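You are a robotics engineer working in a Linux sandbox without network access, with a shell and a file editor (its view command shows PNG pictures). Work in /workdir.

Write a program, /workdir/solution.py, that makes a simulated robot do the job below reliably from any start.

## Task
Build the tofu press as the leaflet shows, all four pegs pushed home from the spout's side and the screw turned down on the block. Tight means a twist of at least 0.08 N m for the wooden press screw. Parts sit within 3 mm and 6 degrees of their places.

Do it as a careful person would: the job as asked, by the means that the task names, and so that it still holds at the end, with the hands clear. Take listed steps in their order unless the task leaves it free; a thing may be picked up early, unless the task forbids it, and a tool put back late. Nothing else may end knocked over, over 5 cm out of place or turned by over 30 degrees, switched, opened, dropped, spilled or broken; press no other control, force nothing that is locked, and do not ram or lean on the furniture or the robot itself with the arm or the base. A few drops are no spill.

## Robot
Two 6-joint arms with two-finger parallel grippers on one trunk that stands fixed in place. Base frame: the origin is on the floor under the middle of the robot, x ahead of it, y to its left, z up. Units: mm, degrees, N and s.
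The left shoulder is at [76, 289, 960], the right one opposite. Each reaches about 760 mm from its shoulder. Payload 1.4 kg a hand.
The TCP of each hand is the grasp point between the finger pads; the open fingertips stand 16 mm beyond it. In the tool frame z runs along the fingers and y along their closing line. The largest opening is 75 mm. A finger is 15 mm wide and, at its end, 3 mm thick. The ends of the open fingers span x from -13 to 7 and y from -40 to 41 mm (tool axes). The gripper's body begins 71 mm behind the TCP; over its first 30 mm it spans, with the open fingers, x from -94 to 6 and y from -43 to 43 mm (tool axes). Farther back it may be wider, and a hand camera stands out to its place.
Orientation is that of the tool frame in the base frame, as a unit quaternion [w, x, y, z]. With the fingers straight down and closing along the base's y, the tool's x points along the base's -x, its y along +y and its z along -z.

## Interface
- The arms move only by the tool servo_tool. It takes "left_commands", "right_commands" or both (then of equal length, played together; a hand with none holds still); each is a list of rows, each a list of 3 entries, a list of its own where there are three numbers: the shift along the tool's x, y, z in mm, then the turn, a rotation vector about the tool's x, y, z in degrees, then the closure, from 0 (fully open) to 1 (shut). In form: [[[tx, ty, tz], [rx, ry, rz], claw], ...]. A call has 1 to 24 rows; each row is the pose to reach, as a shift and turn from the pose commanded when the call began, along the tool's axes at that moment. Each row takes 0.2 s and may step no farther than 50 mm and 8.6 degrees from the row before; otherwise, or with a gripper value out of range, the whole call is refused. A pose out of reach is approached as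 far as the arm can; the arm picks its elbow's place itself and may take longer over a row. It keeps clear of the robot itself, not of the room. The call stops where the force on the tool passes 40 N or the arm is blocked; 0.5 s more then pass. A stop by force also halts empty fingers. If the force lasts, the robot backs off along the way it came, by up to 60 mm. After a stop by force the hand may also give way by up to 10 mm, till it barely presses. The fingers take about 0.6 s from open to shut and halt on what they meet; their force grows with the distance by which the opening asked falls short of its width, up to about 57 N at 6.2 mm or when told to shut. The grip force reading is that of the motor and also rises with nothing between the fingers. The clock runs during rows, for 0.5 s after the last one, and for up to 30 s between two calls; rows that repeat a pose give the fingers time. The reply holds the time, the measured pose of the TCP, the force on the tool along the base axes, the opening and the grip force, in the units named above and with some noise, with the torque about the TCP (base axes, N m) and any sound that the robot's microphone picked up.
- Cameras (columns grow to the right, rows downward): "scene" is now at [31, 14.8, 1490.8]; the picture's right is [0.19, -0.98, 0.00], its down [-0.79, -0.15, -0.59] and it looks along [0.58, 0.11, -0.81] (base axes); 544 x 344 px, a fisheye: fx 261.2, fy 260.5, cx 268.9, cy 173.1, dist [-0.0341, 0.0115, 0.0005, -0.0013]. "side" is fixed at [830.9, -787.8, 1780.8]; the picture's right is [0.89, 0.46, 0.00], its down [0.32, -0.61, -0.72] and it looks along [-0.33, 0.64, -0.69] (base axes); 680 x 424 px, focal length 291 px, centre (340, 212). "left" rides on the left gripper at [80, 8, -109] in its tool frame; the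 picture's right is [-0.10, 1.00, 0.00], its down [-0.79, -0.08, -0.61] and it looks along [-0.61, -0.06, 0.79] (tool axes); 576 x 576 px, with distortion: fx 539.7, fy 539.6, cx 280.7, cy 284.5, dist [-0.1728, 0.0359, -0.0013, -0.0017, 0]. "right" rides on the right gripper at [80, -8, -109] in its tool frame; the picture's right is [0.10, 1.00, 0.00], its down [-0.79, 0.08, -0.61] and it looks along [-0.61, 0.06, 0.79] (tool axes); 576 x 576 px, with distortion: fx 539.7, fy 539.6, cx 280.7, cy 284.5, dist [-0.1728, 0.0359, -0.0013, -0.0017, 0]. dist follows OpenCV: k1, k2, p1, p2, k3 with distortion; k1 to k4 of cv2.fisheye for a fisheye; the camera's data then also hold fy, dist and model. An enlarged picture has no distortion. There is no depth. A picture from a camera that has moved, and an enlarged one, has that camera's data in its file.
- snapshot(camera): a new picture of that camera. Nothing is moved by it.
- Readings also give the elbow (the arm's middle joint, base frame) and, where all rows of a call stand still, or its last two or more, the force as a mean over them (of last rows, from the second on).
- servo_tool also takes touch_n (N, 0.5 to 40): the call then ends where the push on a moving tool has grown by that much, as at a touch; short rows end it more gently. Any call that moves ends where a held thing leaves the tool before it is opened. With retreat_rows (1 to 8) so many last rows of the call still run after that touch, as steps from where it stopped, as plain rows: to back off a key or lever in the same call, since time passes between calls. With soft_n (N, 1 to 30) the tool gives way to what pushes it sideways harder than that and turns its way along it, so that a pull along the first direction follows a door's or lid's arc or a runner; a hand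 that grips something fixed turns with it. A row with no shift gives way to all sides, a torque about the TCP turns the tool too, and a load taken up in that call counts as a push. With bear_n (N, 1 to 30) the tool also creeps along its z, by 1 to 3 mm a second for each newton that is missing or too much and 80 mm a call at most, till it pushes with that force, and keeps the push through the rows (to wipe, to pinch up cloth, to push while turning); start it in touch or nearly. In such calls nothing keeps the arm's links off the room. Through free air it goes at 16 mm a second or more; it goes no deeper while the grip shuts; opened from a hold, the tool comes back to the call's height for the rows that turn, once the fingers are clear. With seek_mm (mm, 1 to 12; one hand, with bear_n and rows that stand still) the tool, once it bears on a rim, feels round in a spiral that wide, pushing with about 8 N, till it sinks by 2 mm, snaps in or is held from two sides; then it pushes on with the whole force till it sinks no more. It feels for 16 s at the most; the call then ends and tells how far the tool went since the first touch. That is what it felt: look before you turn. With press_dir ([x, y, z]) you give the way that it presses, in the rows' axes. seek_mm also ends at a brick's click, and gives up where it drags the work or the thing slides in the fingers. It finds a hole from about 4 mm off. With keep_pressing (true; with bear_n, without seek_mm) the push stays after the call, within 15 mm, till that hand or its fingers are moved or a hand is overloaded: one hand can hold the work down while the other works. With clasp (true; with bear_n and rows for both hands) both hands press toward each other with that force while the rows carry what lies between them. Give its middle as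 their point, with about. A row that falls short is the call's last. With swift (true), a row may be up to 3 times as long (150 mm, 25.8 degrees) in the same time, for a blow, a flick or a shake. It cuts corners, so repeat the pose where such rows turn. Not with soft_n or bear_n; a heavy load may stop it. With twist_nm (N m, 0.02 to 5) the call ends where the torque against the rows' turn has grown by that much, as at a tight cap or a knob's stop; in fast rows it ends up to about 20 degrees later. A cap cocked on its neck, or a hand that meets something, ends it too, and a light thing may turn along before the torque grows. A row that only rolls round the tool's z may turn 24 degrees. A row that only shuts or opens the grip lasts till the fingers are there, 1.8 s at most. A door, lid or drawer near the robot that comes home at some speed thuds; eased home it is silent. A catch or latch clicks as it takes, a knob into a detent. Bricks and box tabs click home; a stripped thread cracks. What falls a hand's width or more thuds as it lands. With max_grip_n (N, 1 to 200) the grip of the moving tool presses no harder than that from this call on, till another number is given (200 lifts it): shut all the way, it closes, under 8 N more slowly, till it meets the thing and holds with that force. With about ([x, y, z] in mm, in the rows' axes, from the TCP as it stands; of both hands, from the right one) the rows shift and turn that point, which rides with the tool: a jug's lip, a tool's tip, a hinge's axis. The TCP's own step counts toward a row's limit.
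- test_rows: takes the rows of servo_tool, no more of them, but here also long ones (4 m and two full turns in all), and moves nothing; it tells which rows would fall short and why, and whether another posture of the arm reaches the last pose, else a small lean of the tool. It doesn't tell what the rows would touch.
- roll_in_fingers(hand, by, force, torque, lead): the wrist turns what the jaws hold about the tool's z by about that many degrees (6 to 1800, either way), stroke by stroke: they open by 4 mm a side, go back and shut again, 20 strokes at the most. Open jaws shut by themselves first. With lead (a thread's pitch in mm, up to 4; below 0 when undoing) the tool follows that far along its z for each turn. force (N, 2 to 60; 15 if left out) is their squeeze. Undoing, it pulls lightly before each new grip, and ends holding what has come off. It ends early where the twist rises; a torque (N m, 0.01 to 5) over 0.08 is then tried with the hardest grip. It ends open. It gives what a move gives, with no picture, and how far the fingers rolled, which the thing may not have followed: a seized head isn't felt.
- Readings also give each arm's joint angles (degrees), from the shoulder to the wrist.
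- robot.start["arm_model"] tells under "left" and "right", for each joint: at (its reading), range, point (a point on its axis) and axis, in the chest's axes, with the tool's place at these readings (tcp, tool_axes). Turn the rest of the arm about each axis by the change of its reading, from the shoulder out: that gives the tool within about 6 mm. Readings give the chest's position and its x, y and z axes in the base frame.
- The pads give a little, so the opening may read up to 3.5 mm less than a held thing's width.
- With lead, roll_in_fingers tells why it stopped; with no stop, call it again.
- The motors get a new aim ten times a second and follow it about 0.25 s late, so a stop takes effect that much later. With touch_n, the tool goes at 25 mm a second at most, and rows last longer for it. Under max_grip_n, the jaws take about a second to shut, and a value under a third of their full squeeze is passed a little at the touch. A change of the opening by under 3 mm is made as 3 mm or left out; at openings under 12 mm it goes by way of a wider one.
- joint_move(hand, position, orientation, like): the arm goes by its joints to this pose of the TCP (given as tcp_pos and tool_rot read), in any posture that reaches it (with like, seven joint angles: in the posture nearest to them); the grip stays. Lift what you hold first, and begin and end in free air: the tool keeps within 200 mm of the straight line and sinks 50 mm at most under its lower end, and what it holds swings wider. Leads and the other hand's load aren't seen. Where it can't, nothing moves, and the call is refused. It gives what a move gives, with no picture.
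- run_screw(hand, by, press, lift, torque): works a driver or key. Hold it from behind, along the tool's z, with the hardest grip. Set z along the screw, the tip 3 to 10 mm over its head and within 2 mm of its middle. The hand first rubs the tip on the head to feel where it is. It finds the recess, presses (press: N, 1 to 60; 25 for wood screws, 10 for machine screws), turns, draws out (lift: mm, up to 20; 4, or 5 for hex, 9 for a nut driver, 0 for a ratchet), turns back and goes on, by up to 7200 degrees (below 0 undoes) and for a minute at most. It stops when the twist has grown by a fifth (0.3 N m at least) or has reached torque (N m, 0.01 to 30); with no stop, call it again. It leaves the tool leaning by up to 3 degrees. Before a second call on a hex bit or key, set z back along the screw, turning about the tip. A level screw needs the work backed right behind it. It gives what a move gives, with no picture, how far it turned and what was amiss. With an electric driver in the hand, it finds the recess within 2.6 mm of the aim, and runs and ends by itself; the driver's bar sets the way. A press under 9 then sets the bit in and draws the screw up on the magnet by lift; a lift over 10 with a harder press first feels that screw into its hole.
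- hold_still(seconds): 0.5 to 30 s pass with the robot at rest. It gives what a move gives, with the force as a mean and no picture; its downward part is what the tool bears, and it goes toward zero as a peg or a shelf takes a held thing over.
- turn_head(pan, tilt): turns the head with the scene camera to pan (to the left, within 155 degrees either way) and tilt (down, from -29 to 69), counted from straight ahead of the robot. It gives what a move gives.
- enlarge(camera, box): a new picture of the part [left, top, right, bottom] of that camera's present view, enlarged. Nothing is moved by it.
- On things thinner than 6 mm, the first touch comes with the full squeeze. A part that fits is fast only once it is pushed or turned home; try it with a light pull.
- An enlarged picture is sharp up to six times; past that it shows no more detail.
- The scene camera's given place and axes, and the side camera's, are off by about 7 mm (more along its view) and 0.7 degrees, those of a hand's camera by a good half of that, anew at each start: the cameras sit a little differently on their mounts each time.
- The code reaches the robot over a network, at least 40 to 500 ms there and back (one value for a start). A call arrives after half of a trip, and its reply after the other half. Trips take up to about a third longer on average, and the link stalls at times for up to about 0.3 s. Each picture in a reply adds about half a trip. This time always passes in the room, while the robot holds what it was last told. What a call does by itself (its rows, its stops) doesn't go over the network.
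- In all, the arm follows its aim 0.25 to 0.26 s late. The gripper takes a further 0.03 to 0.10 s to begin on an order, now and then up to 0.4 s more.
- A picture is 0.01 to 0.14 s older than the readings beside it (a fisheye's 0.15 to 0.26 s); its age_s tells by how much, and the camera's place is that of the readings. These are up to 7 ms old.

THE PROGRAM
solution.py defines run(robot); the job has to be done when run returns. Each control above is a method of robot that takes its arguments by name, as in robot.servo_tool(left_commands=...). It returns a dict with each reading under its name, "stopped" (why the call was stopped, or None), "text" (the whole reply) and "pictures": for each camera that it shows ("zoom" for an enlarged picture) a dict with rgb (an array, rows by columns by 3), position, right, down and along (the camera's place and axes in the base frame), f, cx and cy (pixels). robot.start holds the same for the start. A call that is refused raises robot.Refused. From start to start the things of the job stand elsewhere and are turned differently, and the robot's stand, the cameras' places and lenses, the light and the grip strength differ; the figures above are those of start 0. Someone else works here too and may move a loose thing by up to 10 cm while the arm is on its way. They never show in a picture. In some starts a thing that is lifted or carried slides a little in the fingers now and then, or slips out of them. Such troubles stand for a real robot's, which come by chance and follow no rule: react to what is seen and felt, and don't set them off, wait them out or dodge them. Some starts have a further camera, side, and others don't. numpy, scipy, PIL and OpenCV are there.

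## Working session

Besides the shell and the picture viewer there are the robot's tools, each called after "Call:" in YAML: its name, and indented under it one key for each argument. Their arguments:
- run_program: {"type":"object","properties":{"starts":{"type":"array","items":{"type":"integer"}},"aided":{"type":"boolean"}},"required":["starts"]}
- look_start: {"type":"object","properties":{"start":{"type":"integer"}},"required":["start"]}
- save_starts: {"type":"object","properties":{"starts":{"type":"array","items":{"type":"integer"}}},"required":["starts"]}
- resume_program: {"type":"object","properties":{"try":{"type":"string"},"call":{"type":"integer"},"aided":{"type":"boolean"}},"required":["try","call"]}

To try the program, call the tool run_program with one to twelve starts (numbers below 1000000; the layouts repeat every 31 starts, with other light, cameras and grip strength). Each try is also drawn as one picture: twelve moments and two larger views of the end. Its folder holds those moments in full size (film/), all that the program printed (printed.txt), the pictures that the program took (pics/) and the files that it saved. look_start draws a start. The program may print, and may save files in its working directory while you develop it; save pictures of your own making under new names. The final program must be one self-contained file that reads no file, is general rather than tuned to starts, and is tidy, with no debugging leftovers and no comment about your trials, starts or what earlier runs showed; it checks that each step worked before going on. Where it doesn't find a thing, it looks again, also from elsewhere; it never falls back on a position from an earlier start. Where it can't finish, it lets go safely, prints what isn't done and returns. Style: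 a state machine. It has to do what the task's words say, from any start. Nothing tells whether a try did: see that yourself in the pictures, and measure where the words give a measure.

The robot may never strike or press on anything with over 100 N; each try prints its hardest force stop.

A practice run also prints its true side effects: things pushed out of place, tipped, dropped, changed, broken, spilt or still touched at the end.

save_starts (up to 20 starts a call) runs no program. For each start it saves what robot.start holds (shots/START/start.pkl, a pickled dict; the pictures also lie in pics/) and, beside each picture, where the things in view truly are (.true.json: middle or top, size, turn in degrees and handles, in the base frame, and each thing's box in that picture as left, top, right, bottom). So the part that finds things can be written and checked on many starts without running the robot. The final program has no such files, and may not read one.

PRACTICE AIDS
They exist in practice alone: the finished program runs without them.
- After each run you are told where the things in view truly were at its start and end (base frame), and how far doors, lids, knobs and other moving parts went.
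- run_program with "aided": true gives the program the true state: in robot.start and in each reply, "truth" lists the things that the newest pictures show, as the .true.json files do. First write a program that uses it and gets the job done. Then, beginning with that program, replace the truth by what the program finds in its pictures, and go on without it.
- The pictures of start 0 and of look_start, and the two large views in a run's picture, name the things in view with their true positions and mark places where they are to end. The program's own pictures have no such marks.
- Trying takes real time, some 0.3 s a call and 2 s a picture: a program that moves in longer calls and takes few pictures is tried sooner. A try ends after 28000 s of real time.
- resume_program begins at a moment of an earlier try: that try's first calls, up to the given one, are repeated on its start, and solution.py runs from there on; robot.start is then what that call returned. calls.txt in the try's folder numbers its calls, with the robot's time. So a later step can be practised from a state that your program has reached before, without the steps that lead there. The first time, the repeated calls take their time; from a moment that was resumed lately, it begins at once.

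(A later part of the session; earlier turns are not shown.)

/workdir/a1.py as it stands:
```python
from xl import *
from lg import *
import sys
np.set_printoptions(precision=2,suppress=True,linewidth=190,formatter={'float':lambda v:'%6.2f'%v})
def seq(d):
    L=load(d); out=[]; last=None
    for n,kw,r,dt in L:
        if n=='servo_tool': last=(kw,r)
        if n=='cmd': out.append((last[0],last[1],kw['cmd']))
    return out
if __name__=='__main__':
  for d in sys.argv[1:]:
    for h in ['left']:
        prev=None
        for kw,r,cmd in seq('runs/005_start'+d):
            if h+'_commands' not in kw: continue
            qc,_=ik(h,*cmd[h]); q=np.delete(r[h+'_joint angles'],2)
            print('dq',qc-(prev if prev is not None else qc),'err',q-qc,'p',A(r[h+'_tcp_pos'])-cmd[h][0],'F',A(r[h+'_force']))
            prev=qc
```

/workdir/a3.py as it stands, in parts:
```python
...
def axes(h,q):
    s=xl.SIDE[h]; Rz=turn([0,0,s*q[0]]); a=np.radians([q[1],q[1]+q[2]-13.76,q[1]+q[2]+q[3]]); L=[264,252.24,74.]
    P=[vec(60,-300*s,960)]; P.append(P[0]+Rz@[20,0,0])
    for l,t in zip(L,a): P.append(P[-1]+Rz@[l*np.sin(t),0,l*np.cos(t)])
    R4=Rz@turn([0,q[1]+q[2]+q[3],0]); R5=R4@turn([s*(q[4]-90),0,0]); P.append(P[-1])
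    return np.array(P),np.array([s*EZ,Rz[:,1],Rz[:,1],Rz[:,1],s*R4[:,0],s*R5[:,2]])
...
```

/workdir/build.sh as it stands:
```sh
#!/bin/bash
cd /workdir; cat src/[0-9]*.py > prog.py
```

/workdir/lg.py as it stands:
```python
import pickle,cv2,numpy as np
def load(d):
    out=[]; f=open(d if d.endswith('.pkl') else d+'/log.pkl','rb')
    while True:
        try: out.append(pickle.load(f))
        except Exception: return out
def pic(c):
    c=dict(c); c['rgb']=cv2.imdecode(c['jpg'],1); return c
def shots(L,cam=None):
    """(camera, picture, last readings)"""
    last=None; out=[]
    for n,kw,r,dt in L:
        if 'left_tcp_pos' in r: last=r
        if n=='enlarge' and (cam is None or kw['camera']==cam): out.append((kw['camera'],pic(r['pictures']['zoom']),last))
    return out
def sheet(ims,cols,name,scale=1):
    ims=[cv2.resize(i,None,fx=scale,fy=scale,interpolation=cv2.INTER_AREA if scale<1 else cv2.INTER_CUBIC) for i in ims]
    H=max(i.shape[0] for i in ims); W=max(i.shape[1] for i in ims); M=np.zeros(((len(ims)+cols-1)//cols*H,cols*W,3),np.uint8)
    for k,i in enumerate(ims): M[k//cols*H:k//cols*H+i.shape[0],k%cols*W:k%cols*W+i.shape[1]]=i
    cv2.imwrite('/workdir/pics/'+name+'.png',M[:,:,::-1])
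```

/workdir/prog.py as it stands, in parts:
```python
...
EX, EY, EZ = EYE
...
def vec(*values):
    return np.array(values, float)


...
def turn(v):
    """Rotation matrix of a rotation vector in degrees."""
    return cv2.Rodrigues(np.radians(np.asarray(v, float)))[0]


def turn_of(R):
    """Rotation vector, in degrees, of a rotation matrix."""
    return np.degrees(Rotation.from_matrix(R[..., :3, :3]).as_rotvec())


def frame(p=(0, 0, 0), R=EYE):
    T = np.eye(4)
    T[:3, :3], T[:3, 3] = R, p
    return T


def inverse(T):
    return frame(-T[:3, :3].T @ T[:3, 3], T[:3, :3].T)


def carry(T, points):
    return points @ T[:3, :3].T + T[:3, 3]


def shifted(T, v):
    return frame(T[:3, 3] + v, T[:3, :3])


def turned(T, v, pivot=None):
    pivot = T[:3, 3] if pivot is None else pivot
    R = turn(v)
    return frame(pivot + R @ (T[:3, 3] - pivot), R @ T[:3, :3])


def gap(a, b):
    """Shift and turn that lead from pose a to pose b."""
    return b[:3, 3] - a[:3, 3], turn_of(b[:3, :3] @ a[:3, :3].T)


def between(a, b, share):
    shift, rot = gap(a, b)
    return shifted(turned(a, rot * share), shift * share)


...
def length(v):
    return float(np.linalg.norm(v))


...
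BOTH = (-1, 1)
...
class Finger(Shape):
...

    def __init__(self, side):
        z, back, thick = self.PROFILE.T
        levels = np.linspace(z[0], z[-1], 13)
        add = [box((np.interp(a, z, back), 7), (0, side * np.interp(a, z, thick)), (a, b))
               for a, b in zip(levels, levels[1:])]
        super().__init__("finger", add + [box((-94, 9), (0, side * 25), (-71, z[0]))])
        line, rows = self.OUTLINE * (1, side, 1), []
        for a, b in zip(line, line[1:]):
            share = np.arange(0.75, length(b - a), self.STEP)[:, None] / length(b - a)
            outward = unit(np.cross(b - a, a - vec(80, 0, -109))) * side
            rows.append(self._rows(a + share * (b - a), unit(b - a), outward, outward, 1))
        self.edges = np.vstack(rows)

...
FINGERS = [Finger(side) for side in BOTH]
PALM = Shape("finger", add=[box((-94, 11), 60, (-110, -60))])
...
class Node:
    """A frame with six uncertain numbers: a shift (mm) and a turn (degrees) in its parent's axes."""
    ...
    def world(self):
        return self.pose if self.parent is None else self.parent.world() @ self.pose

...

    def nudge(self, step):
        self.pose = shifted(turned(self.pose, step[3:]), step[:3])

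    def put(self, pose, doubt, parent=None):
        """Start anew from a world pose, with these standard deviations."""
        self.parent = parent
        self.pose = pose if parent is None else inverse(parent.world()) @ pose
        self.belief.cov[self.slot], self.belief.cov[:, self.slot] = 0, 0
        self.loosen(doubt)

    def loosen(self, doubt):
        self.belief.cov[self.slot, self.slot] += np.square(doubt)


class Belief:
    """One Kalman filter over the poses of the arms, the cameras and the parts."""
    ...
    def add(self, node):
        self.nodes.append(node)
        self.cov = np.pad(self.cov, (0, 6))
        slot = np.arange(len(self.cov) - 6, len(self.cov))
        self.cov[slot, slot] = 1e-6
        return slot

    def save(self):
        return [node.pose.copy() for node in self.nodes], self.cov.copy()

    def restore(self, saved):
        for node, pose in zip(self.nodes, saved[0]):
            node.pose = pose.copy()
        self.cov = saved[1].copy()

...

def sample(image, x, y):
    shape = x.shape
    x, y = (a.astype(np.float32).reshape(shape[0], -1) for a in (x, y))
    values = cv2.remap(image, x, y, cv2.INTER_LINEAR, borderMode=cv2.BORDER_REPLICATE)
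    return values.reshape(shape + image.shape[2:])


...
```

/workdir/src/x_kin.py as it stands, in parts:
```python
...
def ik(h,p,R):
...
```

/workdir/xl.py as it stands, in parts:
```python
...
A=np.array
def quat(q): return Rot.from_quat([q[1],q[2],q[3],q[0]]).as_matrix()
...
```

```bash
cd /workdir; export OMP_NUM_THREADS=1 OPENBLAS_NUM_THREADS=1
cat > a4.py <<'E'
exec(open('a3.py').read().split('D=[]')[0])
from a1 import seq
np.set_printoptions(formatter={'float':lambda v:'%6.2f'%v})
AT=[];AL=[]
for st in [1,3,4,6,7,8,9,10,11,13,15,16]:
  for h in('left','right'):
    T=[];Lg=[];S=[];prev=None
    for kw,r,cmd in seq('runs/005_start%d'%st):
        if h+'_commands' not in kw: continue
        qc,m=xl.ik(h,*cmd[h]); q=xl.ik(h,r[h+'_tcp_pos'],xl.quat(r[h+'_tool_rot']))[0]; P,A=axes(h,q); p=np.array(r[h+'_tcp_pos'])
        tau=np.cross(A,p-P)@r[h+'_force']/1000+A@r[h+'_ft_torque']
        if m>5: T.append(tau); Lg.append(qc-q); S.append(np.sign(qc-prev)*(np.abs(qc-prev)>2.5) if prev is not None else 0*q)
        prev=qc
    T,Lg,S=map(np.array,(T,Lg,S)); AT.append(T-T.mean(0)); AL.append(Lg-Lg.mean(0))
    d=[(Lg[S[:,j]>0,j].mean()-Lg[S[:,j]<0,j].mean())/2 for j in range(6)]; c=[(Lg[S[:,j]>0,j].mean()+Lg[S[:,j]<0,j].mean())/2 for j in range(6)]
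    sd=[(Lg[:,j]-c[j]-d[j]*S[:,j])[S[:,j]!=0].std() for j in range(6)]
    print(st,h[0],'d',np.array(d),'c',np.array(c),'sd',np.array(sd))
AT=np.vstack(AT);AL=np.vstack(AL); print('K Nm/deg',(AT*AL).sum(0)/(AL*AL).sum(0)*1000,'/1000 corr',[round(np.corrcoef(AT[:,j],AL[:,j])[0,1],2) for j in range(6)])
import json
for s in range(20):
    t={}
    for c in('scene','side','left','right'):
        try:
            for o in json.load(open('shots/%d/pics/000_%s.true.json'%(s,c)))['things']: t.setdefault(o['name'].split()[-1],set()).add((int(o['centre'][0]),int(o['centre'][1]),int(o['yaw'])))
        except FileNotFoundError: pass
    print(s,*[(k,max(t[k])) for k in('base','peg','beam','grate','block','screw') if k in t])
E
python a4.py | tr -d "',"
```

```text
1 l d [  0.25   0.83   0.54   0.59   0.37   0.44] c [ -0.07  -0.04  -0.15   0.19   0.05  -0.15] sd [  0.36   0.35   0.42   0.35   0.36   0.26]
1 r d [  0.22   0.66   0.39   0.05   0.38   0.35] c [  0.00  -0.22   0.05   0.14   0.10   0.01] sd [  0.21   0.55   0.42   0.42   0.14   0.14]
3 l d [  0.22   0.46   0.17   0.12   0.53   0.43] c [ -0.00   0.17  -0.16   0.09   0.03   0.10] sd [  0.09   0.56   0.59   0.37   0.20   0.15]
3 r d [ 17.82   8.83   9.92  13.90  14.37   5.21] c [-19.04 -12.24  19.27 -10.07 -11.70  74.28] sd [ 17.18  16.63  28.36  16.52   9.87  40.41]
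4 l d [  0.32   0.89   0.47   0.37   0.25   0.42] c [  0.05  -0.10   0.10  -0.21  -0.08   0.06] sd [  0.08   0.23   0.33   0.26   0.18   0.13]
4 r d [ 14.86  10.00  18.45  14.19   4.86  21.53] c [-13.25 -20.82  38.03  -8.87  -8.60  84.31] sd [ 24.69  14.03  21.28  20.40  10.27  56.13]
6 l d [ 10.22   8.76  15.17  11.45  12.12  -5.81] c [ -7.96 -12.38  18.18  11.22  -0.12  54.37] sd [ 14.75  18.09  33.23  27.16  10.69  43.20]
6 r d [  0.30   0.23   0.29   0.38   0.47   0.47] c [  0.13  -0.03  -0.00  -0.03   0.24   0.11] sd [  0.21   0.60   0.51   0.46   0.14   0.16]
7 l d [  0.25   0.94   0.64   0.48   0.37   0.43] c [  0.11  -0.01  -0.15   0.02   0.02   0.05] sd [  0.12   0.25   0.62   0.32   0.17   0.09]
7 r d [  0.29   0.66   0.49   0.24   0.34   0.32] c [ -0.01   0.25  -0.23   0.10   0.08  -0.07] sd [  0.11   0.65   0.58   0.37   0.24   0.13]
8 l d [  0.17   0.65   0.25   0.31   0.39   0.43] c [  0.07   0.06  -0.39   0.15   0.01  -0.12] sd [  0.22   0.33   0.50   0.40   0.13   0.17]
8 r d [  0.10   0.48   0.20   0.13   0.38   0.37] c [ -0.07  -0.15  -0.35  -0.05   0.04   0.06] sd [  0.11   0.98   1.00   0.62   0.11   0.21]
9 l d [  0.29   0.52   0.66   0.55   0.39   0.39] c [ -0.02   0.39  -0.55   0.13   0.01   0.10] sd [  0.20   0.56   0.65   0.48   0.11   0.29]
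9 r d [  0.31   0.58   0.13   0.17   0.37   0.35] c [  0.09  -0.36   0.40  -0.30   0.07   0.03] sd [  0.16   0.50   0.66   0.36   0.11   0.23]
10 l d [ 12.32  10.53  29.82  27.09   6.13  15.84] c [-13.53   4.04 -30.05  35.08  19.74 -83.96] sd [ 30.08  15.55  34.22  29.40  12.24  43.48]
10 r d [  0.37   0.60   0.38   0.46   0.49   0.38] c [  0.08  -0.01   0.06  -0.22   0.04  -0.10] sd [  0.14   0.30   0.50   0.22   0.14   0.30]
11 l d [  0.27   0.80   0.64   0.41   0.37   0.36] c [ -0.09  -0.02  -0.07   0.06  -0.21  -0.06] sd [  0.13   0.41   0.62   0.54   0.23   0.21]
11 r d [  0.20   0.83   0.57   0.36   0.37   0.42] c [ -0.15  -0.11   0.13  -0.14  -0.15  -0.17] sd [  0.08   0.24   0.38   0.37   0.13   0.12]
13 l d [  8.62  -0.77  -1.25  10.90   0.55  -1.51] c [ -6.99   9.47 -29.38  22.98   9.54 -33.83] sd [ 16.35  13.19  36.13  25.76  10.91  31.89]
13 r d [  0.27   0.74   0.53   0.25   0.52   0.28] c [ -0.01  -0.04  -0.13   0.02  -0.12  -0.03] sd [  0.12   0.41   0.52   0.50   0.16   0.11]
15 l d [  0.23   0.74   0.41   0.11   0.34   0.42] c [ -0.04   0.26  -0.14   0.03   0.01  -0.13] sd [  0.08   0.60   0.64   0.54   0.16   0.31]
15 r d [  0.35   0.44   0.44  -0.13   0.35   0.52] c [  0.04  -0.71   0.04   0.09  -0.03  -0.01] sd [  0.08   0.80   1.01   0.79   0.12   0.15]
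16 l d [  0.26   0.63   0.73   0.21   0.49   0.29] c [ -0.00   0.28  -0.27   0.17  -0.07  -0.00] sd [  0.16   0.39   0.23   0.59   0.35   0.15]
16 r d [  0.32   0.67   0.59   0.32   0.43   0.43] c [ -0.04  -0.17   0.08  -0.11   0.10   0.00] sd [  0.10   0.59   0.59   0.47   0.33   0.13]
K Nm/deg [  0.93   2.69  -0.24   0.14  -0.50  -0.32] /1000 corr [np.float64(0.03) np.float64(0.05) np.float64(-0.0) np.float64(0.0) np.float64(-0.03) np.float64(-0.08)]
0 (base (585 -87 -84)) (peg (421 201 -89)) (beam (503 -504 -2)) (grate (393 -369 -92)) (block (412 44 95)) (screw (416 -93 -92))
1 (base (538 -38 -91)) (peg (370 248 -88)) (beam (475 -463 2)) (grate (357 -336 -88)) (block (479 186 -167)) (screw (337 -92 -141))
2 (base (502 -85 -93)) (peg (375 327 -90)) (beam (462 -500 -1)) (grate (351 -366 -91)) (block (337 -8 -81)) (screw (334 -161 -80))
3 (base (570 10 -90)) (peg (425 427 -90)) (beam (510 -408 -3)) (grate (392 -112 -176)) (block (408 4 51)) (screw (397 104 -113))
4 (base (594 14 -93)) (peg (417 441 -90)) (beam (512 -409 -4)) (grate (384 -101 -109)) (block (419 153 17)) (screw (423 68 87))
5 (base (543 -90 -87)) (peg (367 329 -91)) (beam (482 -514 4)) (grate (360 -390 -86)) (block (468 141 -91)) (screw (346 -201 -129))
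6 (base (469 -140 -90)) (peg (325 277 -90)) (beam (433 -552 3)) (grate (288 -226 -178)) (block (430 92 -90)) (screw (476 380 -38))
7 (base (532 12 -88)) (peg (375 427 -90)) (beam (479 -413 -1)) (grate (369 -279 -91)) (block (358 106 -24)) (screw (372 183 114))
8 (base (575 59 -90)) (peg (419 478 -91)) (beam (513 -364 -4)) (grate (415 -232 85)) (block (370 170 18)) (screw (384 52 57))
9 (base (563 -50 -90)) (peg (412 375 -90)) (beam (533 -464 4)) (grate (412 -340 -86)) (block (527 179 10)) (screw (394 68 -1))
10 (base (501 -33 -86)) (peg (375 377 -90)) (beam (471 -458 0)) (grate (356 -327 -90)) (block (294 172 -22)) (screw (337 -6 -12))
11 (base (535 -89 -88)) (peg (375 327 -90)) (beam (466 -499 2)) (grate (349 -371 -88)) (block (355 -51 73)) (screw (288 120 -117))
12 (base (508 17 -93)) (peg (375 427 -90)) (beam (462 -411 -5)) (grate (361 -270 -95)) (block (344 136 -13)) (screw (349 46 72))
13 (base (573 -50 -89)) (peg (425 377 -90)) (beam (525 -450 -1)) (grate (414 -316 -91)) (block (359 53 -94)) (screw (479 513 -157))
14 (base (536 -38 -92)) (peg (372 391 -94)) (beam (478 -453 2)) (grate (361 -324 -88)) (block (330 56 -78)) (screw (344 -107 -165))
15 (base (574 9 -94)) (peg (425 427 -90)) (beam (535 -397 0)) (grate (422 -265 -90)) (block (384 63 149)) (screw (470 539 -74))
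16 (base (536 -35 -86)) (peg (375 377 -90)) (beam (467 -469 1)) (grate (357 -365 -80)) (block (360 -51 -78)) (screw (277 372 85))
17 (base (566 -43 -88)) (peg (411 291 -89)) (beam (535 -447 0)) (grate (422 -315 -90)) (block (517 196 -89)) (screw (385 -102 94))
18 (base (510 -140 -89)) (peg (368 145 -87)) (beam (477 -569 0)) (grate (363 -438 -90)) (block (476 97 -87)) (screw (351 -269 -1))
19 (base (511 -37 -86)) (peg (365 386 -91)) (beam (475 -455 -1)) (grate (364 -321 -91)) (block (467 199 -91)) (screw (338 35 -123))
```

```bash
cd /workdir; export OMP_NUM_THREADS=1 OPENBLAS_NUM_THREADS=1; cat > a5.py <<'E'
exec(open('a3.py').read().split('D=[]')[0])
from a1 import seq
AT=[];AL=[]
for st in [1,3,4,6,7,8,9,10,11,13,15,16]:
  for h in('left','right'):
    T=[];Lg=[];bad=0;pq=None
    for kw,r,cmd in seq('runs/005_start%d'%st):
        if h+'_commands' not in kw: continue
        qc,m=xl.ik(h,*cmd[h]); q=np.delete(r[h+'_joint angles'],2); P,A=axes(h,q); p=np.array(r[h+'_tcp_pos'])
        if np.abs(qc-q).max()>5:
            bad+=1
            if bad<2: print(st,h,pq,qc,q,r['stopped'],[l for l in r['text'].split('\n') if not l.startswith(('left_','right_','chest','head','clock'))])
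        tau=np.cross(A,p-P)@r[h+'_force']/1000+A@r[h+'_ft_torque']; pq=q
        if m>5 and not bad: T.append(tau); Lg.append(qc-q)
    T,Lg=map(np.array,(T,Lg)); AT.append(T-T.mean(0)); AL.append(Lg-Lg.mean(0))
AT=np.vstack(AT);AL=np.vstack(AL); print('K Nm/deg',(AT*AL).sum(0)/(AL*AL).sum(0),'corr',[round(np.corrcoef(AT[:,j],AL[:,j])[0,1],2) for j in range(6)])
L=load('runs/006_start13')
for kw,r,cmd in seq('runs/006_start13'):
  for h in('left','right'):
    if h+'_commands' in kw:
        qc,m=xl.ik(h,*cmd[h]); q=np.delete(r[h+'_joint angles'],2); P,A=axes(h,q); p=np.array(r[h+'_tcp_pos'])
        print(h[0],'lag',qc-q,'tau',np.cross(A,p-P)@r[h+'_force']/1000+A@r[h+'_ft_torque'],np.array(r[h+'_force']),r[h+'_gripper_width'],r[h+'_grasp_force'])
E
python a5.py
```

```text
1 left [ 21.10 -41.10 117.00  35.90 109.40   7.40] [ 44.87  18.53 133.00 -132.23 122.06 -56.59] [ 46.20 -16.00 147.90 -86.90 137.50 -38.70] None ['left hand out of reach, approached as far as the arm can: row 7 (row 7: joint 4 at its end (1 is at the shoulder); short by 16.0 mm and 9.0 degrees)', "left joints allow a turn about the tool's z of: [0.0, -90.0]"]
3 right [ 34.30  46.20  62.80  64.40 111.60 -60.80] [ 17.16  39.89  73.10  55.46  78.55  60.98] [ 30.40  63.00  26.70  87.80 103.20 -23.80] None ['right hand out of reach, approached as far as the arm can: row 6 (row 6: joint 4 at its end (1 is at the shoulder); short by 2.0 mm and 8.0 degrees)', "right joints allow a turn about the tool's z of: [10.0, -90.0]"]
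4 right [ 27.70  58.40  44.80  67.60 102.60 -62.00] [ 23.69  42.31  81.33  31.14  81.94  70.66] [ 27.40  71.90  18.10  82.10  98.50 -42.00] None ["right hand out of reach, approached as far as the arm can: row 3 (row 3: the arm can't take that pose from this posture; short by 3.0 mm and 3.0 degrees)", "right joints allow a turn about the tool's z of: [0.0, -70.0]"]
6 left [ 40.30  58.40  41.10  73.90  89.00 -42.80] [ 31.22  55.10  44.59  73.72  70.97  38.58] [ 38.50  69.50  17.90  87.50  85.40 -25.60] None ['left hand out of reach, approached as far as the arm can: row 3 (row 3: joint 4 at its end (1 is at the shoulder); short by 5.0 mm and 6.0 degrees)', "left joints allow a turn about the tool's z of: [90.0, 0.0]"]
10 left [ 16.10  58.00  48.60  70.80  68.50  53.60] [ 31.49  53.22  56.95  67.12 103.82 -47.40] [ 17.10  72.60  20.60  89.40  72.00  38.60] None ['left hand out of reach, approached as far as the arm can: row 3 (row 3: joint 4 at its end (1 is at the shoulder); short by 3.0 mm and 7.0 degrees)', "left joints allow a turn about the tool's z of: [0.0, -80.0]"]
13 left [ 28.90  36.40  90.40  22.50  82.80  85.20] [ 38.79  62.87  38.63  74.66 117.96 -28.19] [ 31.40  67.90  19.60  79.00  95.40  19.30] None ["left hand out of reach, approached as far as the arm can: row 10 (row 10: the arm can't take that pose from this posture; short by 6.0 mm and 10.0 degrees)", "left joints allow a turn about the tool's z of: [0.0, -100.0]"]
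K Nm/deg [ -0.09   0.22  -0.83   0.60  -0.02  -0.03] corr [np.float64(-0.08), np.float64(0.45), np.float64(-0.76), np.float64(0.52), np.float64(-0.09), np.float64(-0.16)]
l lag [ -0.07   0.70  -0.47   0.27  -0.60  -0.27] tau [ -0.02   0.12   0.56   0.38  -0.02   0.05] [ -1.30  -1.30  -0.90] 75.0 0.1
r lag [ -0.27   0.30  -0.27  -0.03  -0.40  -0.27] tau [  0.01   0.23   0.73   0.42  -0.08   0.07] [ -1.40   1.60  -1.40] 75.0 0.1
r lag [  0.36   0.90  -0.83  -0.39   0.74   0.07] tau [  0.14   0.66   1.10   0.69  -0.05  -0.12] [ -2.20  -1.10  -0.70] 75.0 0.1
r lag [  0.03   0.04  -0.11   0.08  -0.02   0.08] tau [  0.16  -0.31   0.31   0.31   0.03  -0.02] [ -1.80  -0.60   1.50] 75.0 0.0
r lag [  0.01   0.33  -0.51   0.39   0.21   0.05] tau [  0.34   0.30   0.63   0.38  -0.14  -0.01] [ -1.80  -0.30   0.10] 75.0 0.1
r lag [  0.01   0.93  -0.41  -0.31   0.21   0.05] tau [ -0.12  -0.19   0.77   0.58   0.05  -0.08] [ -2.70  -2.00   1.80] 74.9 0.1
r lag [  0.01   1.54  -0.33  -1.00   0.21  -0.05] tau [  0.03  -1.42   0.15   0.42   0.00  -0.09] [ -3.20  -2.10   4.60] 74.9 0.0
r lag [  0.01   2.89  -0.23  -2.45   0.21   0.05] tau [  0.23  -3.28   0.06   0.75  -0.03  -0.10] [ -6.80  -3.90  10.10] 74.8 0.0
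r lag [  0.01   4.29  -0.21  -3.76   0.21   0.55] tau [ -0.02  -5.02  -0.20   0.95   0.10  -0.20] [ -9.00  -6.00  15.00] 74.6 0.1
r lag [  0.01   1.44  -0.13  -1.20   0.21   0.65] tau [  0.24  -2.03  -0.16   0.32  -0.06  -0.05] [ -3.70  -1.90   5.90] 74.8 0.1
r lag [  0.01   0.13  -0.21   0.09   0.21   0.55] tau [ -0.09  -0.36   0.41   0.35   0.06  -0.08] [ -1.90  -1.50   1.70] 74.9 0.1
r lag [  0.01  -0.46  -0.24   0.81   0.21   0.45] tau [  0.08   0.48   0.20   0.02  -0.04   0.01] [  0.20   0.30  -1.20] 75.0 0.1
r lag [ -0.09  -0.46  -0.14   0.71   1.01   1.15] tau [  0.51   0.04  -0.05  -0.08  -0.27  -0.23] [  0.00   0.40  -0.30] 25.9 59.5
r lag [  0.08  -1.05   0.78   0.79   1.10   1.68] tau [  0.41  -0.38  -0.98  -0.50  -0.22  -0.29] [  2.60   1.70  -0.10] 25.9 60.2
r lag [  0.25  -1.23   0.87   1.89   1.08   2.22] tau [ -0.19  -0.88  -2.03  -0.97   0.02  -0.39] [  6.00   2.30   0.20] 25.9 59.8
r lag [  0.52  -1.66   0.99   3.13   0.67   2.53] tau [  0.25  -0.98  -2.31  -1.12  -0.01  -0.41] [  6.10   3.50   0.10] 25.9 60.0
r lag [  0.55  -1.62   0.58   3.91   0.17   2.14] tau [ -0.58  -0.85  -2.27  -1.29   0.03  -0.20] [  6.60   1.90  -0.80] 25.9 59.5
r lag [  0.75  -1.45   0.43   3.00   0.01   0.88] tau [ -0.24  -0.84  -1.61  -0.93   0.14  -0.06] [  3.50   1.40   0.00] 25.9 60.2
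r lag [  0.15  -0.65  -0.17   1.40   0.11   0.48] tau [ -0.14  -0.14  -0.42  -0.26   0.03   0.04] [  1.10   0.40  -0.30] 75.0 0.1
r lag [  0.25  -0.62  -1.14   1.27   0.51   0.20] tau [  0.01   0.24   0.13  -0.03  -0.05   0.00] [  0.20   0.10  -0.80] 75.0 0.0
r lag [ -0.23   0.26  -0.82   0.26  -0.23  -0.20] tau [  0.28   0.43   0.69   0.24  -0.17   0.07] [ -1.10   0.10  -1.50] 75.0 0.1
r lag [  0.52  -0.49   0.19  -0.20   0.72  -0.10] tau [ -0.02   0.09  -0.17  -0.01   0.03  -0.00] [  0.80   0.60  -0.10] 75.0 0.1
r lag [  0.43   0.49   0.27  -0.46   0.53  -0.50] tau [  0.33  -0.54  -0.33  -0.29  -0.13  -0.03] [ -1.00   0.10   1.50] 75.0 0.0
r lag [ -0.18   0.01  -1.01   0.70  -0.38   0.20] tau [  0.29  -0.17   0.04  -0.05  -0.13   0.03] [ -1.00   0.00   0.30] 75.0 0.1
r lag [ -0.18   0.40  -0.56  -0.53  -0.09  -0.52] tau [  0.56  -0.33   0.16  -0.09  -0.28   0.14] [ -2.00  -0.10   0.90] 75.0 0.1
r lag [  0.32  -0.79  -1.01   1.40   0.52   0.20] tau [ -0.32   0.38   0.42   0.19   0.12  -0.05] [  0.40  -0.70  -1.20] 75.0 0.0
r lag [ -0.14   0.78  -0.71  -0.78  -0.03   0.75] tau [  0.32  -0.75  -0.47  -0.27  -0.05   0.10] [ -0.60   0.50   2.10] 75.0 0.1
r lag [  0.56   0.50  -0.79   0.51   0.79   0.65] tau [ -0.01   0.49   0.93   0.35  -0.08  -0.01] [ -0.80  -0.50  -2.40] 75.0 0.0
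```

```bash
cd /workdir; export OMP_NUM_THREADS=1 OPENBLAS_NUM_THREADS=1
cat > src/40_arm.py <<'E'


# ---------------------------------------------------------------- the arms

def about(axis, degrees):
    """Rotation matrices about one of the axes, for any array of angles."""
    angle = np.radians(degrees)
    R = np.zeros(np.shape(angle) + (3, 3))
    a, b = (axis + 1) % 3, (axis + 2) % 3
    R[..., axis, axis] = 1
    R[..., a, a] = R[..., b, b] = np.cos(angle)
    R[..., b, a], R[..., a, b] = np.sin(angle), -np.sin(angle)
    return R


def frames(p, R):
    T = np.zeros(np.broadcast_shapes(np.shape(p)[:-1], np.shape(R)[:-2]) + (4, 4))
    T[..., :3, :3], T[..., :3, 3], T[..., 3, 3] = R, p, 1
    return T


class Linkage:
    """Kinematics of one arm; all methods but the Jacobian take arrays of postures or poses."""
    LIMITS = np.array([[-148, 173], [-88, 118], [13.76, 175], [-88, 88], [2, 178], [-118, 118]])
    LINKS, SHOULDER, KINK, TCP = vec(264, 252.24, 74), 20.0, 13.76, vec(44, 0, 166.3)

    def __init__(self, side, root):
        self.side, self.root = side, root

    def points(self, q):
        """Shoulder, elbow, and both wrist joints."""
        slopes = np.radians(np.cumsum(q[..., 1:4], -1) - vec(0, self.KINK, 0))
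        out, up = (np.cumsum(np.insert(self.LINKS * f(slopes), 0, 0, -1), -1) for f in (np.sin, np.cos))
        out, bearing = out + self.SHOULDER, np.radians(self.side * q[..., :1])
        return self.root + np.stack([out * np.cos(bearing), out * np.sin(bearing), up], -1)

    def forward(self, q):
        R = (about(2, self.side * q[..., 0]) @ about(1, q[..., 1:4].sum(-1))
             @ about(0, self.side * (q[..., 4] - 90)) @ about(2, self.side * q[..., 5]))
        return frames(self.points(q)[..., 3, :] + R @ self.TCP, R)

    def solve(self, T):
        """Joint angles for tool poses, and the room (degrees, or mm of reach) that they leave."""
        wrist = T[..., :3, 3] - T[..., :3, :3] @ self.TCP - self.root
        bearing = np.degrees(np.arctan2(wrist[..., 1], wrist[..., 0]))
        R = about(2, -bearing) @ T[..., :3, :3]
        roll = -np.degrees(np.arcsin(np.clip(R[..., 1, 2], -1, 1)))
        pitch = (np.degrees(np.arctan2(R[..., 0, 2], R[..., 2, 2])) + 30) % 360 - 30
        R = about(0, -roll) @ about(1, -pitch) @ R
        spin = np.degrees(np.arctan2(R[..., 1, 0], R[..., 0, 0]))
        upper, fore, last = self.LINKS
        out = np.hypot(wrist[..., 0], wrist[..., 1]) - self.SHOULDER - last * np.sin(np.radians(pitch))
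        up = wrist[..., 2] - last * np.cos(np.radians(pitch))
        span = np.hypot(out, up)
        bend = np.arccos(np.clip((span ** 2 - upper ** 2 - fore ** 2) / (2 * upper * fore), -1, 1))
        lift = np.degrees(np.arctan2(out, up) - np.arctan2(fore * np.sin(bend), upper + fore * np.cos(bend)))
        elbow = np.degrees(bend) + self.KINK
        q = np.stack([self.side * bearing, lift, elbow, pitch - lift - elbow, 90 + self.side * roll, self.side * spin], -1)
        return q, np.minimum(upper + fore - span, self.room(q) + 99 * (span > upper + fore))

    def room(self, q):
        return np.minimum(q - self.LIMITS[:, 0], self.LIMITS[:, 1] - q).min(-1)

    def jacobian(self, q, origin):
        """Motion (mm, radians) about an origin for a degree of each joint."""
        plane = about(2, self.side * q[0])
        roll = plane @ about(1, q[1:4].sum())[:, 0]
        axes = np.radians([self.side * EZ, plane[:, 1], plane[:, 1], plane[:, 1], self.side * roll,
                           self.side * self.forward(q)[:3, 2]])
        pivots = np.vstack([self.root, self.points(q)[[0, 1, 2, 3, 3]]])
        return np.vstack([np.cross(axes, origin - pivots).T, axes.T])


class Joints(Node):
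    """The tool's frame on an arm; its six uncertain numbers are what the joints' readings are off by."""

    def __init__(self, belief, linkage, stand):
        super().__init__(belief, "joints", np.eye(4), stand)
        self.linkage, self.q, self.offset = linkage, np.zeros(6), np.zeros(6)

    @property
    def pose(self):
        return self._pose

    @pose.setter
    def pose(self, value):
        self._pose = value

    def twist(self, origin):
        stand = self.parent.world()
        return np.kron(np.eye(2), stand[:3, :3]) @ self.linkage.jacobian(self.q + self.offset, carry(inverse(stand), origin))

    def nudge(self, step):
        self.offset = self.offset + step
        self.pose = self.linkage.forward(self.q + self.offset)


class Arm:
    """An arm with its hand and camera. Poses are true ones; postures are in terms of the readings."""
    FRICTION = vec(0.42, 0.8, 0.62, 0.38, 0.42, 0.4)
    PLAY = vec(0.14, 0, 0, 0, 0.03, 0.04)
    STIFFNESS = vec(1.4, 1.4, 1.4, 0.175, 0.175, 0.175)
    OFFSETS = vec(0.15, 0.7, 0.35, 2.5, 1.4, 2.5)
    WOBBLE = vec(0.6, 0.7, 0.5, 0.08, 0.08, 0.08)

    def __init__(self, world, name, side):
        start, belief = world.robot.start, world.belief
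        self.world, self.name, self.side = world, name, side
        self.linkage = Linkage(side, vec(*start["chest position"]) + vec(60, -300 * side, 0))
        self.stand = Node(belief, "stand", frame(self.linkage.root))
        self.linkage.root, root = vec(0, 0, 0), self.linkage.root
        self.root = root
        self.joints = Joints(belief, self.linkage, self.stand)
        self.hand = Node(belief, name, np.eye(4), self.joints)
        self.mount = inverse(self._tool(start)) @ camera_pose(start["pictures"][name])
        self.eye = Node(belief, name, self.mount.copy(), self.hand)
        self.fingers = [Node(belief, "finger", np.eye(4), self.hand, shape) for shape in FINGERS]
        self.palm = Node(belief, "palm", np.eye(4), self.hand, PALM)
        self.stand.pose = turned(self.stand.pose, (0, -0.6, 0))
        self.stand.loosen([9, 4, 3, 0.35, 0.4, 0.45])
        self.joints.loosen(self.OFFSETS)
        self.hand.loosen(self.WOBBLE)
        self.eye.loosen([4, 2.5, 4.5, 0.3, 0.3, 0.3])
        self.play, self.bias, self.raw, self.claw, self.held = np.zeros(6), np.zeros(6), None, 0.0, None
        self.read(start)
        self.aim = self.raw

    def _tool(self, reply):
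        w, x, y, z = reply[self.name + "_tool_rot"]
        return frame(reply[self.name + "_tcp_pos"], Rotation.from_quat([x, y, z, w]).as_matrix())

    @property
    def q(self):
        return self.joints.q

    @property
    def pose(self):
        return self.hand.world()

    def read(self, reply):
        self.width = reply[self.name + "_gripper_width"]
        for finger, side in zip(self.fingers, BOTH):
            finger.pose = frame((0, side * self.width / 2, 0))
        self.note(self._tool(reply))

    def note(self, tool):
        """Take in a reading of the tool's pose; a move makes the true pose a little less certain."""
        raw = self.linkage.solve(shifted(tool, -self.root))[0]
        step = raw - (raw if self.raw is None else self.raw)
        self.raw, self.play = raw, np.clip(self.play - step, -self.PLAY, self.PLAY)
        self.joints.q = raw + self.play
        self.joints.nudge(0)
        travel = np.abs(step).max()
        self.hand.fade(np.exp(-0.25 * min(travel, 1.0) - travel / 15), self.WOBBLE)
        self.joints.loosen(0.015 * np.sqrt(np.abs(step)))

    def solve(self, T):
        """Postures for true tool poses, and the room that they leave."""
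        q, room = self.linkage.solve(inverse(self.stand.pose) @ T @ inverse(self.hand.pose))
        q = q - self.joints.offset
        return q, np.minimum(room, self.linkage.room(q))

    def forward(self, q):
        return self.stand.pose @ self.linkage.forward(q + self.joints.offset) @ self.hand.pose

    def orders(self, path, force=None, lead=1.0):
        """Joint aims for a path: ahead of it by the joints' friction, and by what makes the tool push."""
        aims, way, last = [], np.zeros(6), self.q
        for k, q in enumerate(path):
            way = np.where(np.abs(q - last) > 0.025, np.sign(q - last), way)
            last = np.where(np.abs(q - last) > 0.025, q, last)
            aims.append(q + self.bias + lead * self.FRICTION * way + self.give(q, None if force is None else force[k]))
        return np.clip(aims, self.linkage.LIMITS[:, 0] + vec(1, 1, 6, 1, 1, 1), self.linkage.LIMITS[:, 1] - 1), way

    def give(self, q, force):
        if force is None:
            return 0
        rows = self.linkage.jacobian(q, self.linkage.forward(q)[:3, 3])[:3]
        return np.degrees(force @ rows) / 1000 / self.STIFFNESS

    def rows(self, aims):
        poses = inverse(self.linkage.forward(self.aim)) @ self.linkage.forward(np.asarray(aims))
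        return [[T[:3, 3].tolist(), turn_of(T).tolist(), self.claw] for T in poses]

    def spaced(self, start, path, shift, rot):
        """The path with points put in, so that no step is longer than this."""
        out = []
        for q in path:
            moved, spun = gap(*self.linkage.forward(np.array([start, q])))
            count = int(max(length(moved) / shift, length(spun) / rot, np.abs(q - start).max() / (1.5 * rot)) + 1)
            out += [start + (q - start) * (k + 1) / count for k in range(count)]
            start = q
        return out

    def send(self, aims, **options):
        """Play joint aims; tells whether they all ran."""
        aims = self.spaced(self.aim, aims, 46, 8)
        while aims:
            chunk, aims = aims[:24], aims[24:]
            reply = self.world.servo(**{self.name + "_commands": self.rows(chunk)}, **options)
            if reply["stopped"] or "out of reach" in reply["text"]:
                self.aim = self.raw
                return False
            self.aim = chunk[-1]
        return True
E
python - <<'E'
s=open('src/40_arm.py').read()
s=s.replace('''    @property
    def pose(self):
        return self._pose

    @pose.setter
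    def pose(self, value):
        self._pose = value

''','')
s=s.replace('''        self.linkage = Linkage(side, vec(*start["chest position"]) + vec(60, -300 * side, 0))
        self.stand = Node(belief, "stand", frame(self.linkage.root))
        self.linkage.root, root = vec(0, 0, 0), self.linkage.root
        self.root = root
''','''        self.linkage, self.root = Linkage(side), vec(*start["chest position"]) + vec(60, -300 * side, 0)
        self.stand = Node(belief, "stand", frame(self.root, turn((0, -0.6, 0))))
''').replace("        self.stand.pose = turned(self.stand.pose, (0, -0.6, 0))\n","")
s=s.replace('''    def __init__(self, side, root):
        self.side, self.root = side, root''','''    def __init__(self, side):
        self.side = side''').replace("return self.root + np.stack([out","return np.stack([out").replace(" @ self.TCP - self.root"," @ self.TCP").replace("np.vstack([self.root, self.points","np.vstack([0 * EZ, self.points")
s=s.replace('Kinematics of one arm;','Kinematics of one arm, from its first joint;')
s=s.replace('''    def nudge(self, step):
        self.offset = self.offset + step
        self.pose = self.linkage.forward(self.q + self.offset)
''','''    def nudge(self, step):
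        self.state = self.offset + step

    @property
    def state(self):
        return self.offset

    @state.setter
    def state(self, offset):
        self.offset, self.pose = offset, self.linkage.forward(self.q + offset)
''')
open('src/40_arm.py','w').write(s)
s=open('src/30_belief.py').read()
s=s.replace('''    def put(self, pose, doubt, parent=None):''','''    @property
    def state(self):
        return self.pose

    @state.setter
    def state(self, pose):
        self.pose = pose

    def fade(self, share, doubt):
        """Forget part of what is known of a frame that strays about its parent by this much."""
        cov = self.belief.cov
        self.pose = between(np.eye(4), self.pose, share)
        cov[self.slot] *= share
        cov[:, self.slot] *= share
        self.loosen(np.sqrt(1 - share ** 2) * doubt)

    def put(self, pose, doubt, parent=None):''')
s=s.replace("[node.pose.copy() for node in self.nodes]","[node.state for node in self.nodes]").replace('''        for node, pose in zip(self.nodes, saved[0]):
            node.pose = pose.copy()''','''        for node, state in zip(self.nodes, saved[0]):
            node.state = state''')
s=s.replace('''def sample(image''','''def camera_pose(data):
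    axes = np.c_[data["right"], data["down"], data["along"]]
    return frame(data["position"], Rotation.from_matrix(axes).as_matrix())


def sample(image''')
open('src/30_belief.py','w').write(s)
E
cat > src/e5.py <<'E'
class W:
    def __init__(s,robot):
        s.robot=robot; s.belief=Belief(); s.arms=[Arm(s,'left',-1),Arm(s,'right',1)]
    def servo(s,**kw):
        r=s.robot.servo_tool(**kw)
        for a in s.arms: a.read(r)
        return r
def run(robot):
    w=W(robot); rng=np.random.default_rng(int(robot.start['left_tcp_pos'][0]*10)); log=[]
    D=np.diag([-1.,1,-1])
    for a in w.arms:
        a.send([a.solve(frame((250,-500*a.side,1000),D))[0]])
    for a in w.arms:
        for k in range(8):
            while True:
                T=frame((rng.uniform(380,520),-a.side*rng.uniform(0,300),rng.uniform(880,920)),turn((0,0,rng.uniform(-30,30)))@turn((rng.uniform(-20,20),-rng.uniform(0,55),0))@D)
                q,room=a.solve(T)
                if room>12: break
            a.send(a.orders(a.spaced(a.q,[q],35,7))[0])
            mode=k%4
            for tgt in range(2):
              if tgt: T=shifted(T,[0,0,-8]); q=a.solve(T)[0]
              for it in range(4):
                q0=a.q.copy(); n=[1,3,3,3][mode]
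                path=[q0+(q-q0)*(i+1)/n for i in range(n)]
                aims,way=a.orders(path); aims=list(aims)
                if mode==2: aims+=[q+a.bias+0.3*a.FRICTION*way]
                if mode==3: aims=[q+a.bias+a.FRICTION*np.sign(q-q0)*f for f in (1.4,-1.3,1.2,-1.0,0.8,-0.5,0)]; way=0*way
                a.send(aims); q1=a.q.copy(); e1=gap(T,a.pose)
                if it==3: w.servo(**{a.name+'_commands':a.rows([a.aim]*3)})
                log.append(dict(arm=a.name,k=k,mode=mode,tgt=tgt,it=it,q0=q0,q=q,q1=q1,q2=a.q.copy(),aims=np.array(aims),way=way,bias=a.bias.copy(),err=e1,err2=gap(T,a.pose)))
                a.bias=a.bias+0.5*np.clip(q-q1,-.5,.5)
        a.send([a.solve(frame((250,-500*a.side,1000),D))[0]])
    import pickle; pickle.dump(log,open('fine.pkl','wb'))
E
./build.sh; cat prog.py src/e5.py > solution.py; python -c "
import solution,pickle
from solution import *
st=pickle.load(open('shots/3/start.pkl','rb'))
class R: start=st
w=W(R); a=w.arms[0]; print(a.q,st['left_joint angles'],a.mount.round(3)); print(a.solve(a.pose), a.pose.round(2))
J=a.joints.twist(a.pose[:3,3]); 
for j in range(6): print(J[:,j].round(3), np.r_[gap(a.pose,a.forward(a.q+np.eye(6)[j]*.01))].round(5)*100)
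"
```

```text
[26.63464107  8.95737513 83.38573753 87.65657612 89.7437661  26.63464176] [26.6, 9.0, 0.0, 83.3, 87.7, 89.8, 26.6] [[-9.80000e-02 -7.87000e-01 -6.09000e-01  8.00200e+01]
 [ 9.95000e-01 -7.70000e-02 -6.10000e-02  7.96000e+00]
 [ 1.00000e-03 -6.12000e-01  7.91000e-01 -1.09973e+02]
 [ 0.00000e+00  0.00000e+00  0.00000e+00  1.00000e+00]]
(array([26.63464107,  8.95737513, 83.38573753, 87.65657612, 89.7437661 ,
       26.63464176]), np.float64(0.34342387857996926)) [[-1.00000e+00  0.00000e+00  1.00000e-02  2.90750e+02]
 [ 0.00000e+00  1.00000e+00 -0.00000e+00  1.61200e+02]
 [-1.00000e-02 -0.00000e+00 -1.00000e+00  1.03292e+03]
 [ 0.00000e+00  0.00000e+00  0.00000e+00  1.00000e+00]]
[-2.424 -4.037 -0.025  0.     0.    -0.017] [-2.424 -4.037 -0.025  0.01  -0.    -1.   ]
[ 1.145 -0.552 -4.335  0.008  0.016  0.   ] [ 1.145 -0.551 -4.335  0.448  0.894  0.005]
[-2.93   1.489 -3.66   0.008  0.016  0.   ] [-2.931  1.489 -3.659  0.448  0.894  0.005]
[-3.755  1.879  0.647  0.008  0.016  0.   ] [-3.755  1.879  0.648  0.448  0.894  0.005]
[ 1.304  2.593 -0.344  0.016 -0.008  0.   ] [ 1.304  2.593 -0.343  0.894 -0.448  0.009]
[-0.    -0.768  0.003 -0.     0.     0.017] [ 0.    -0.768  0.003 -0.008  0.004  1.   ]
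```

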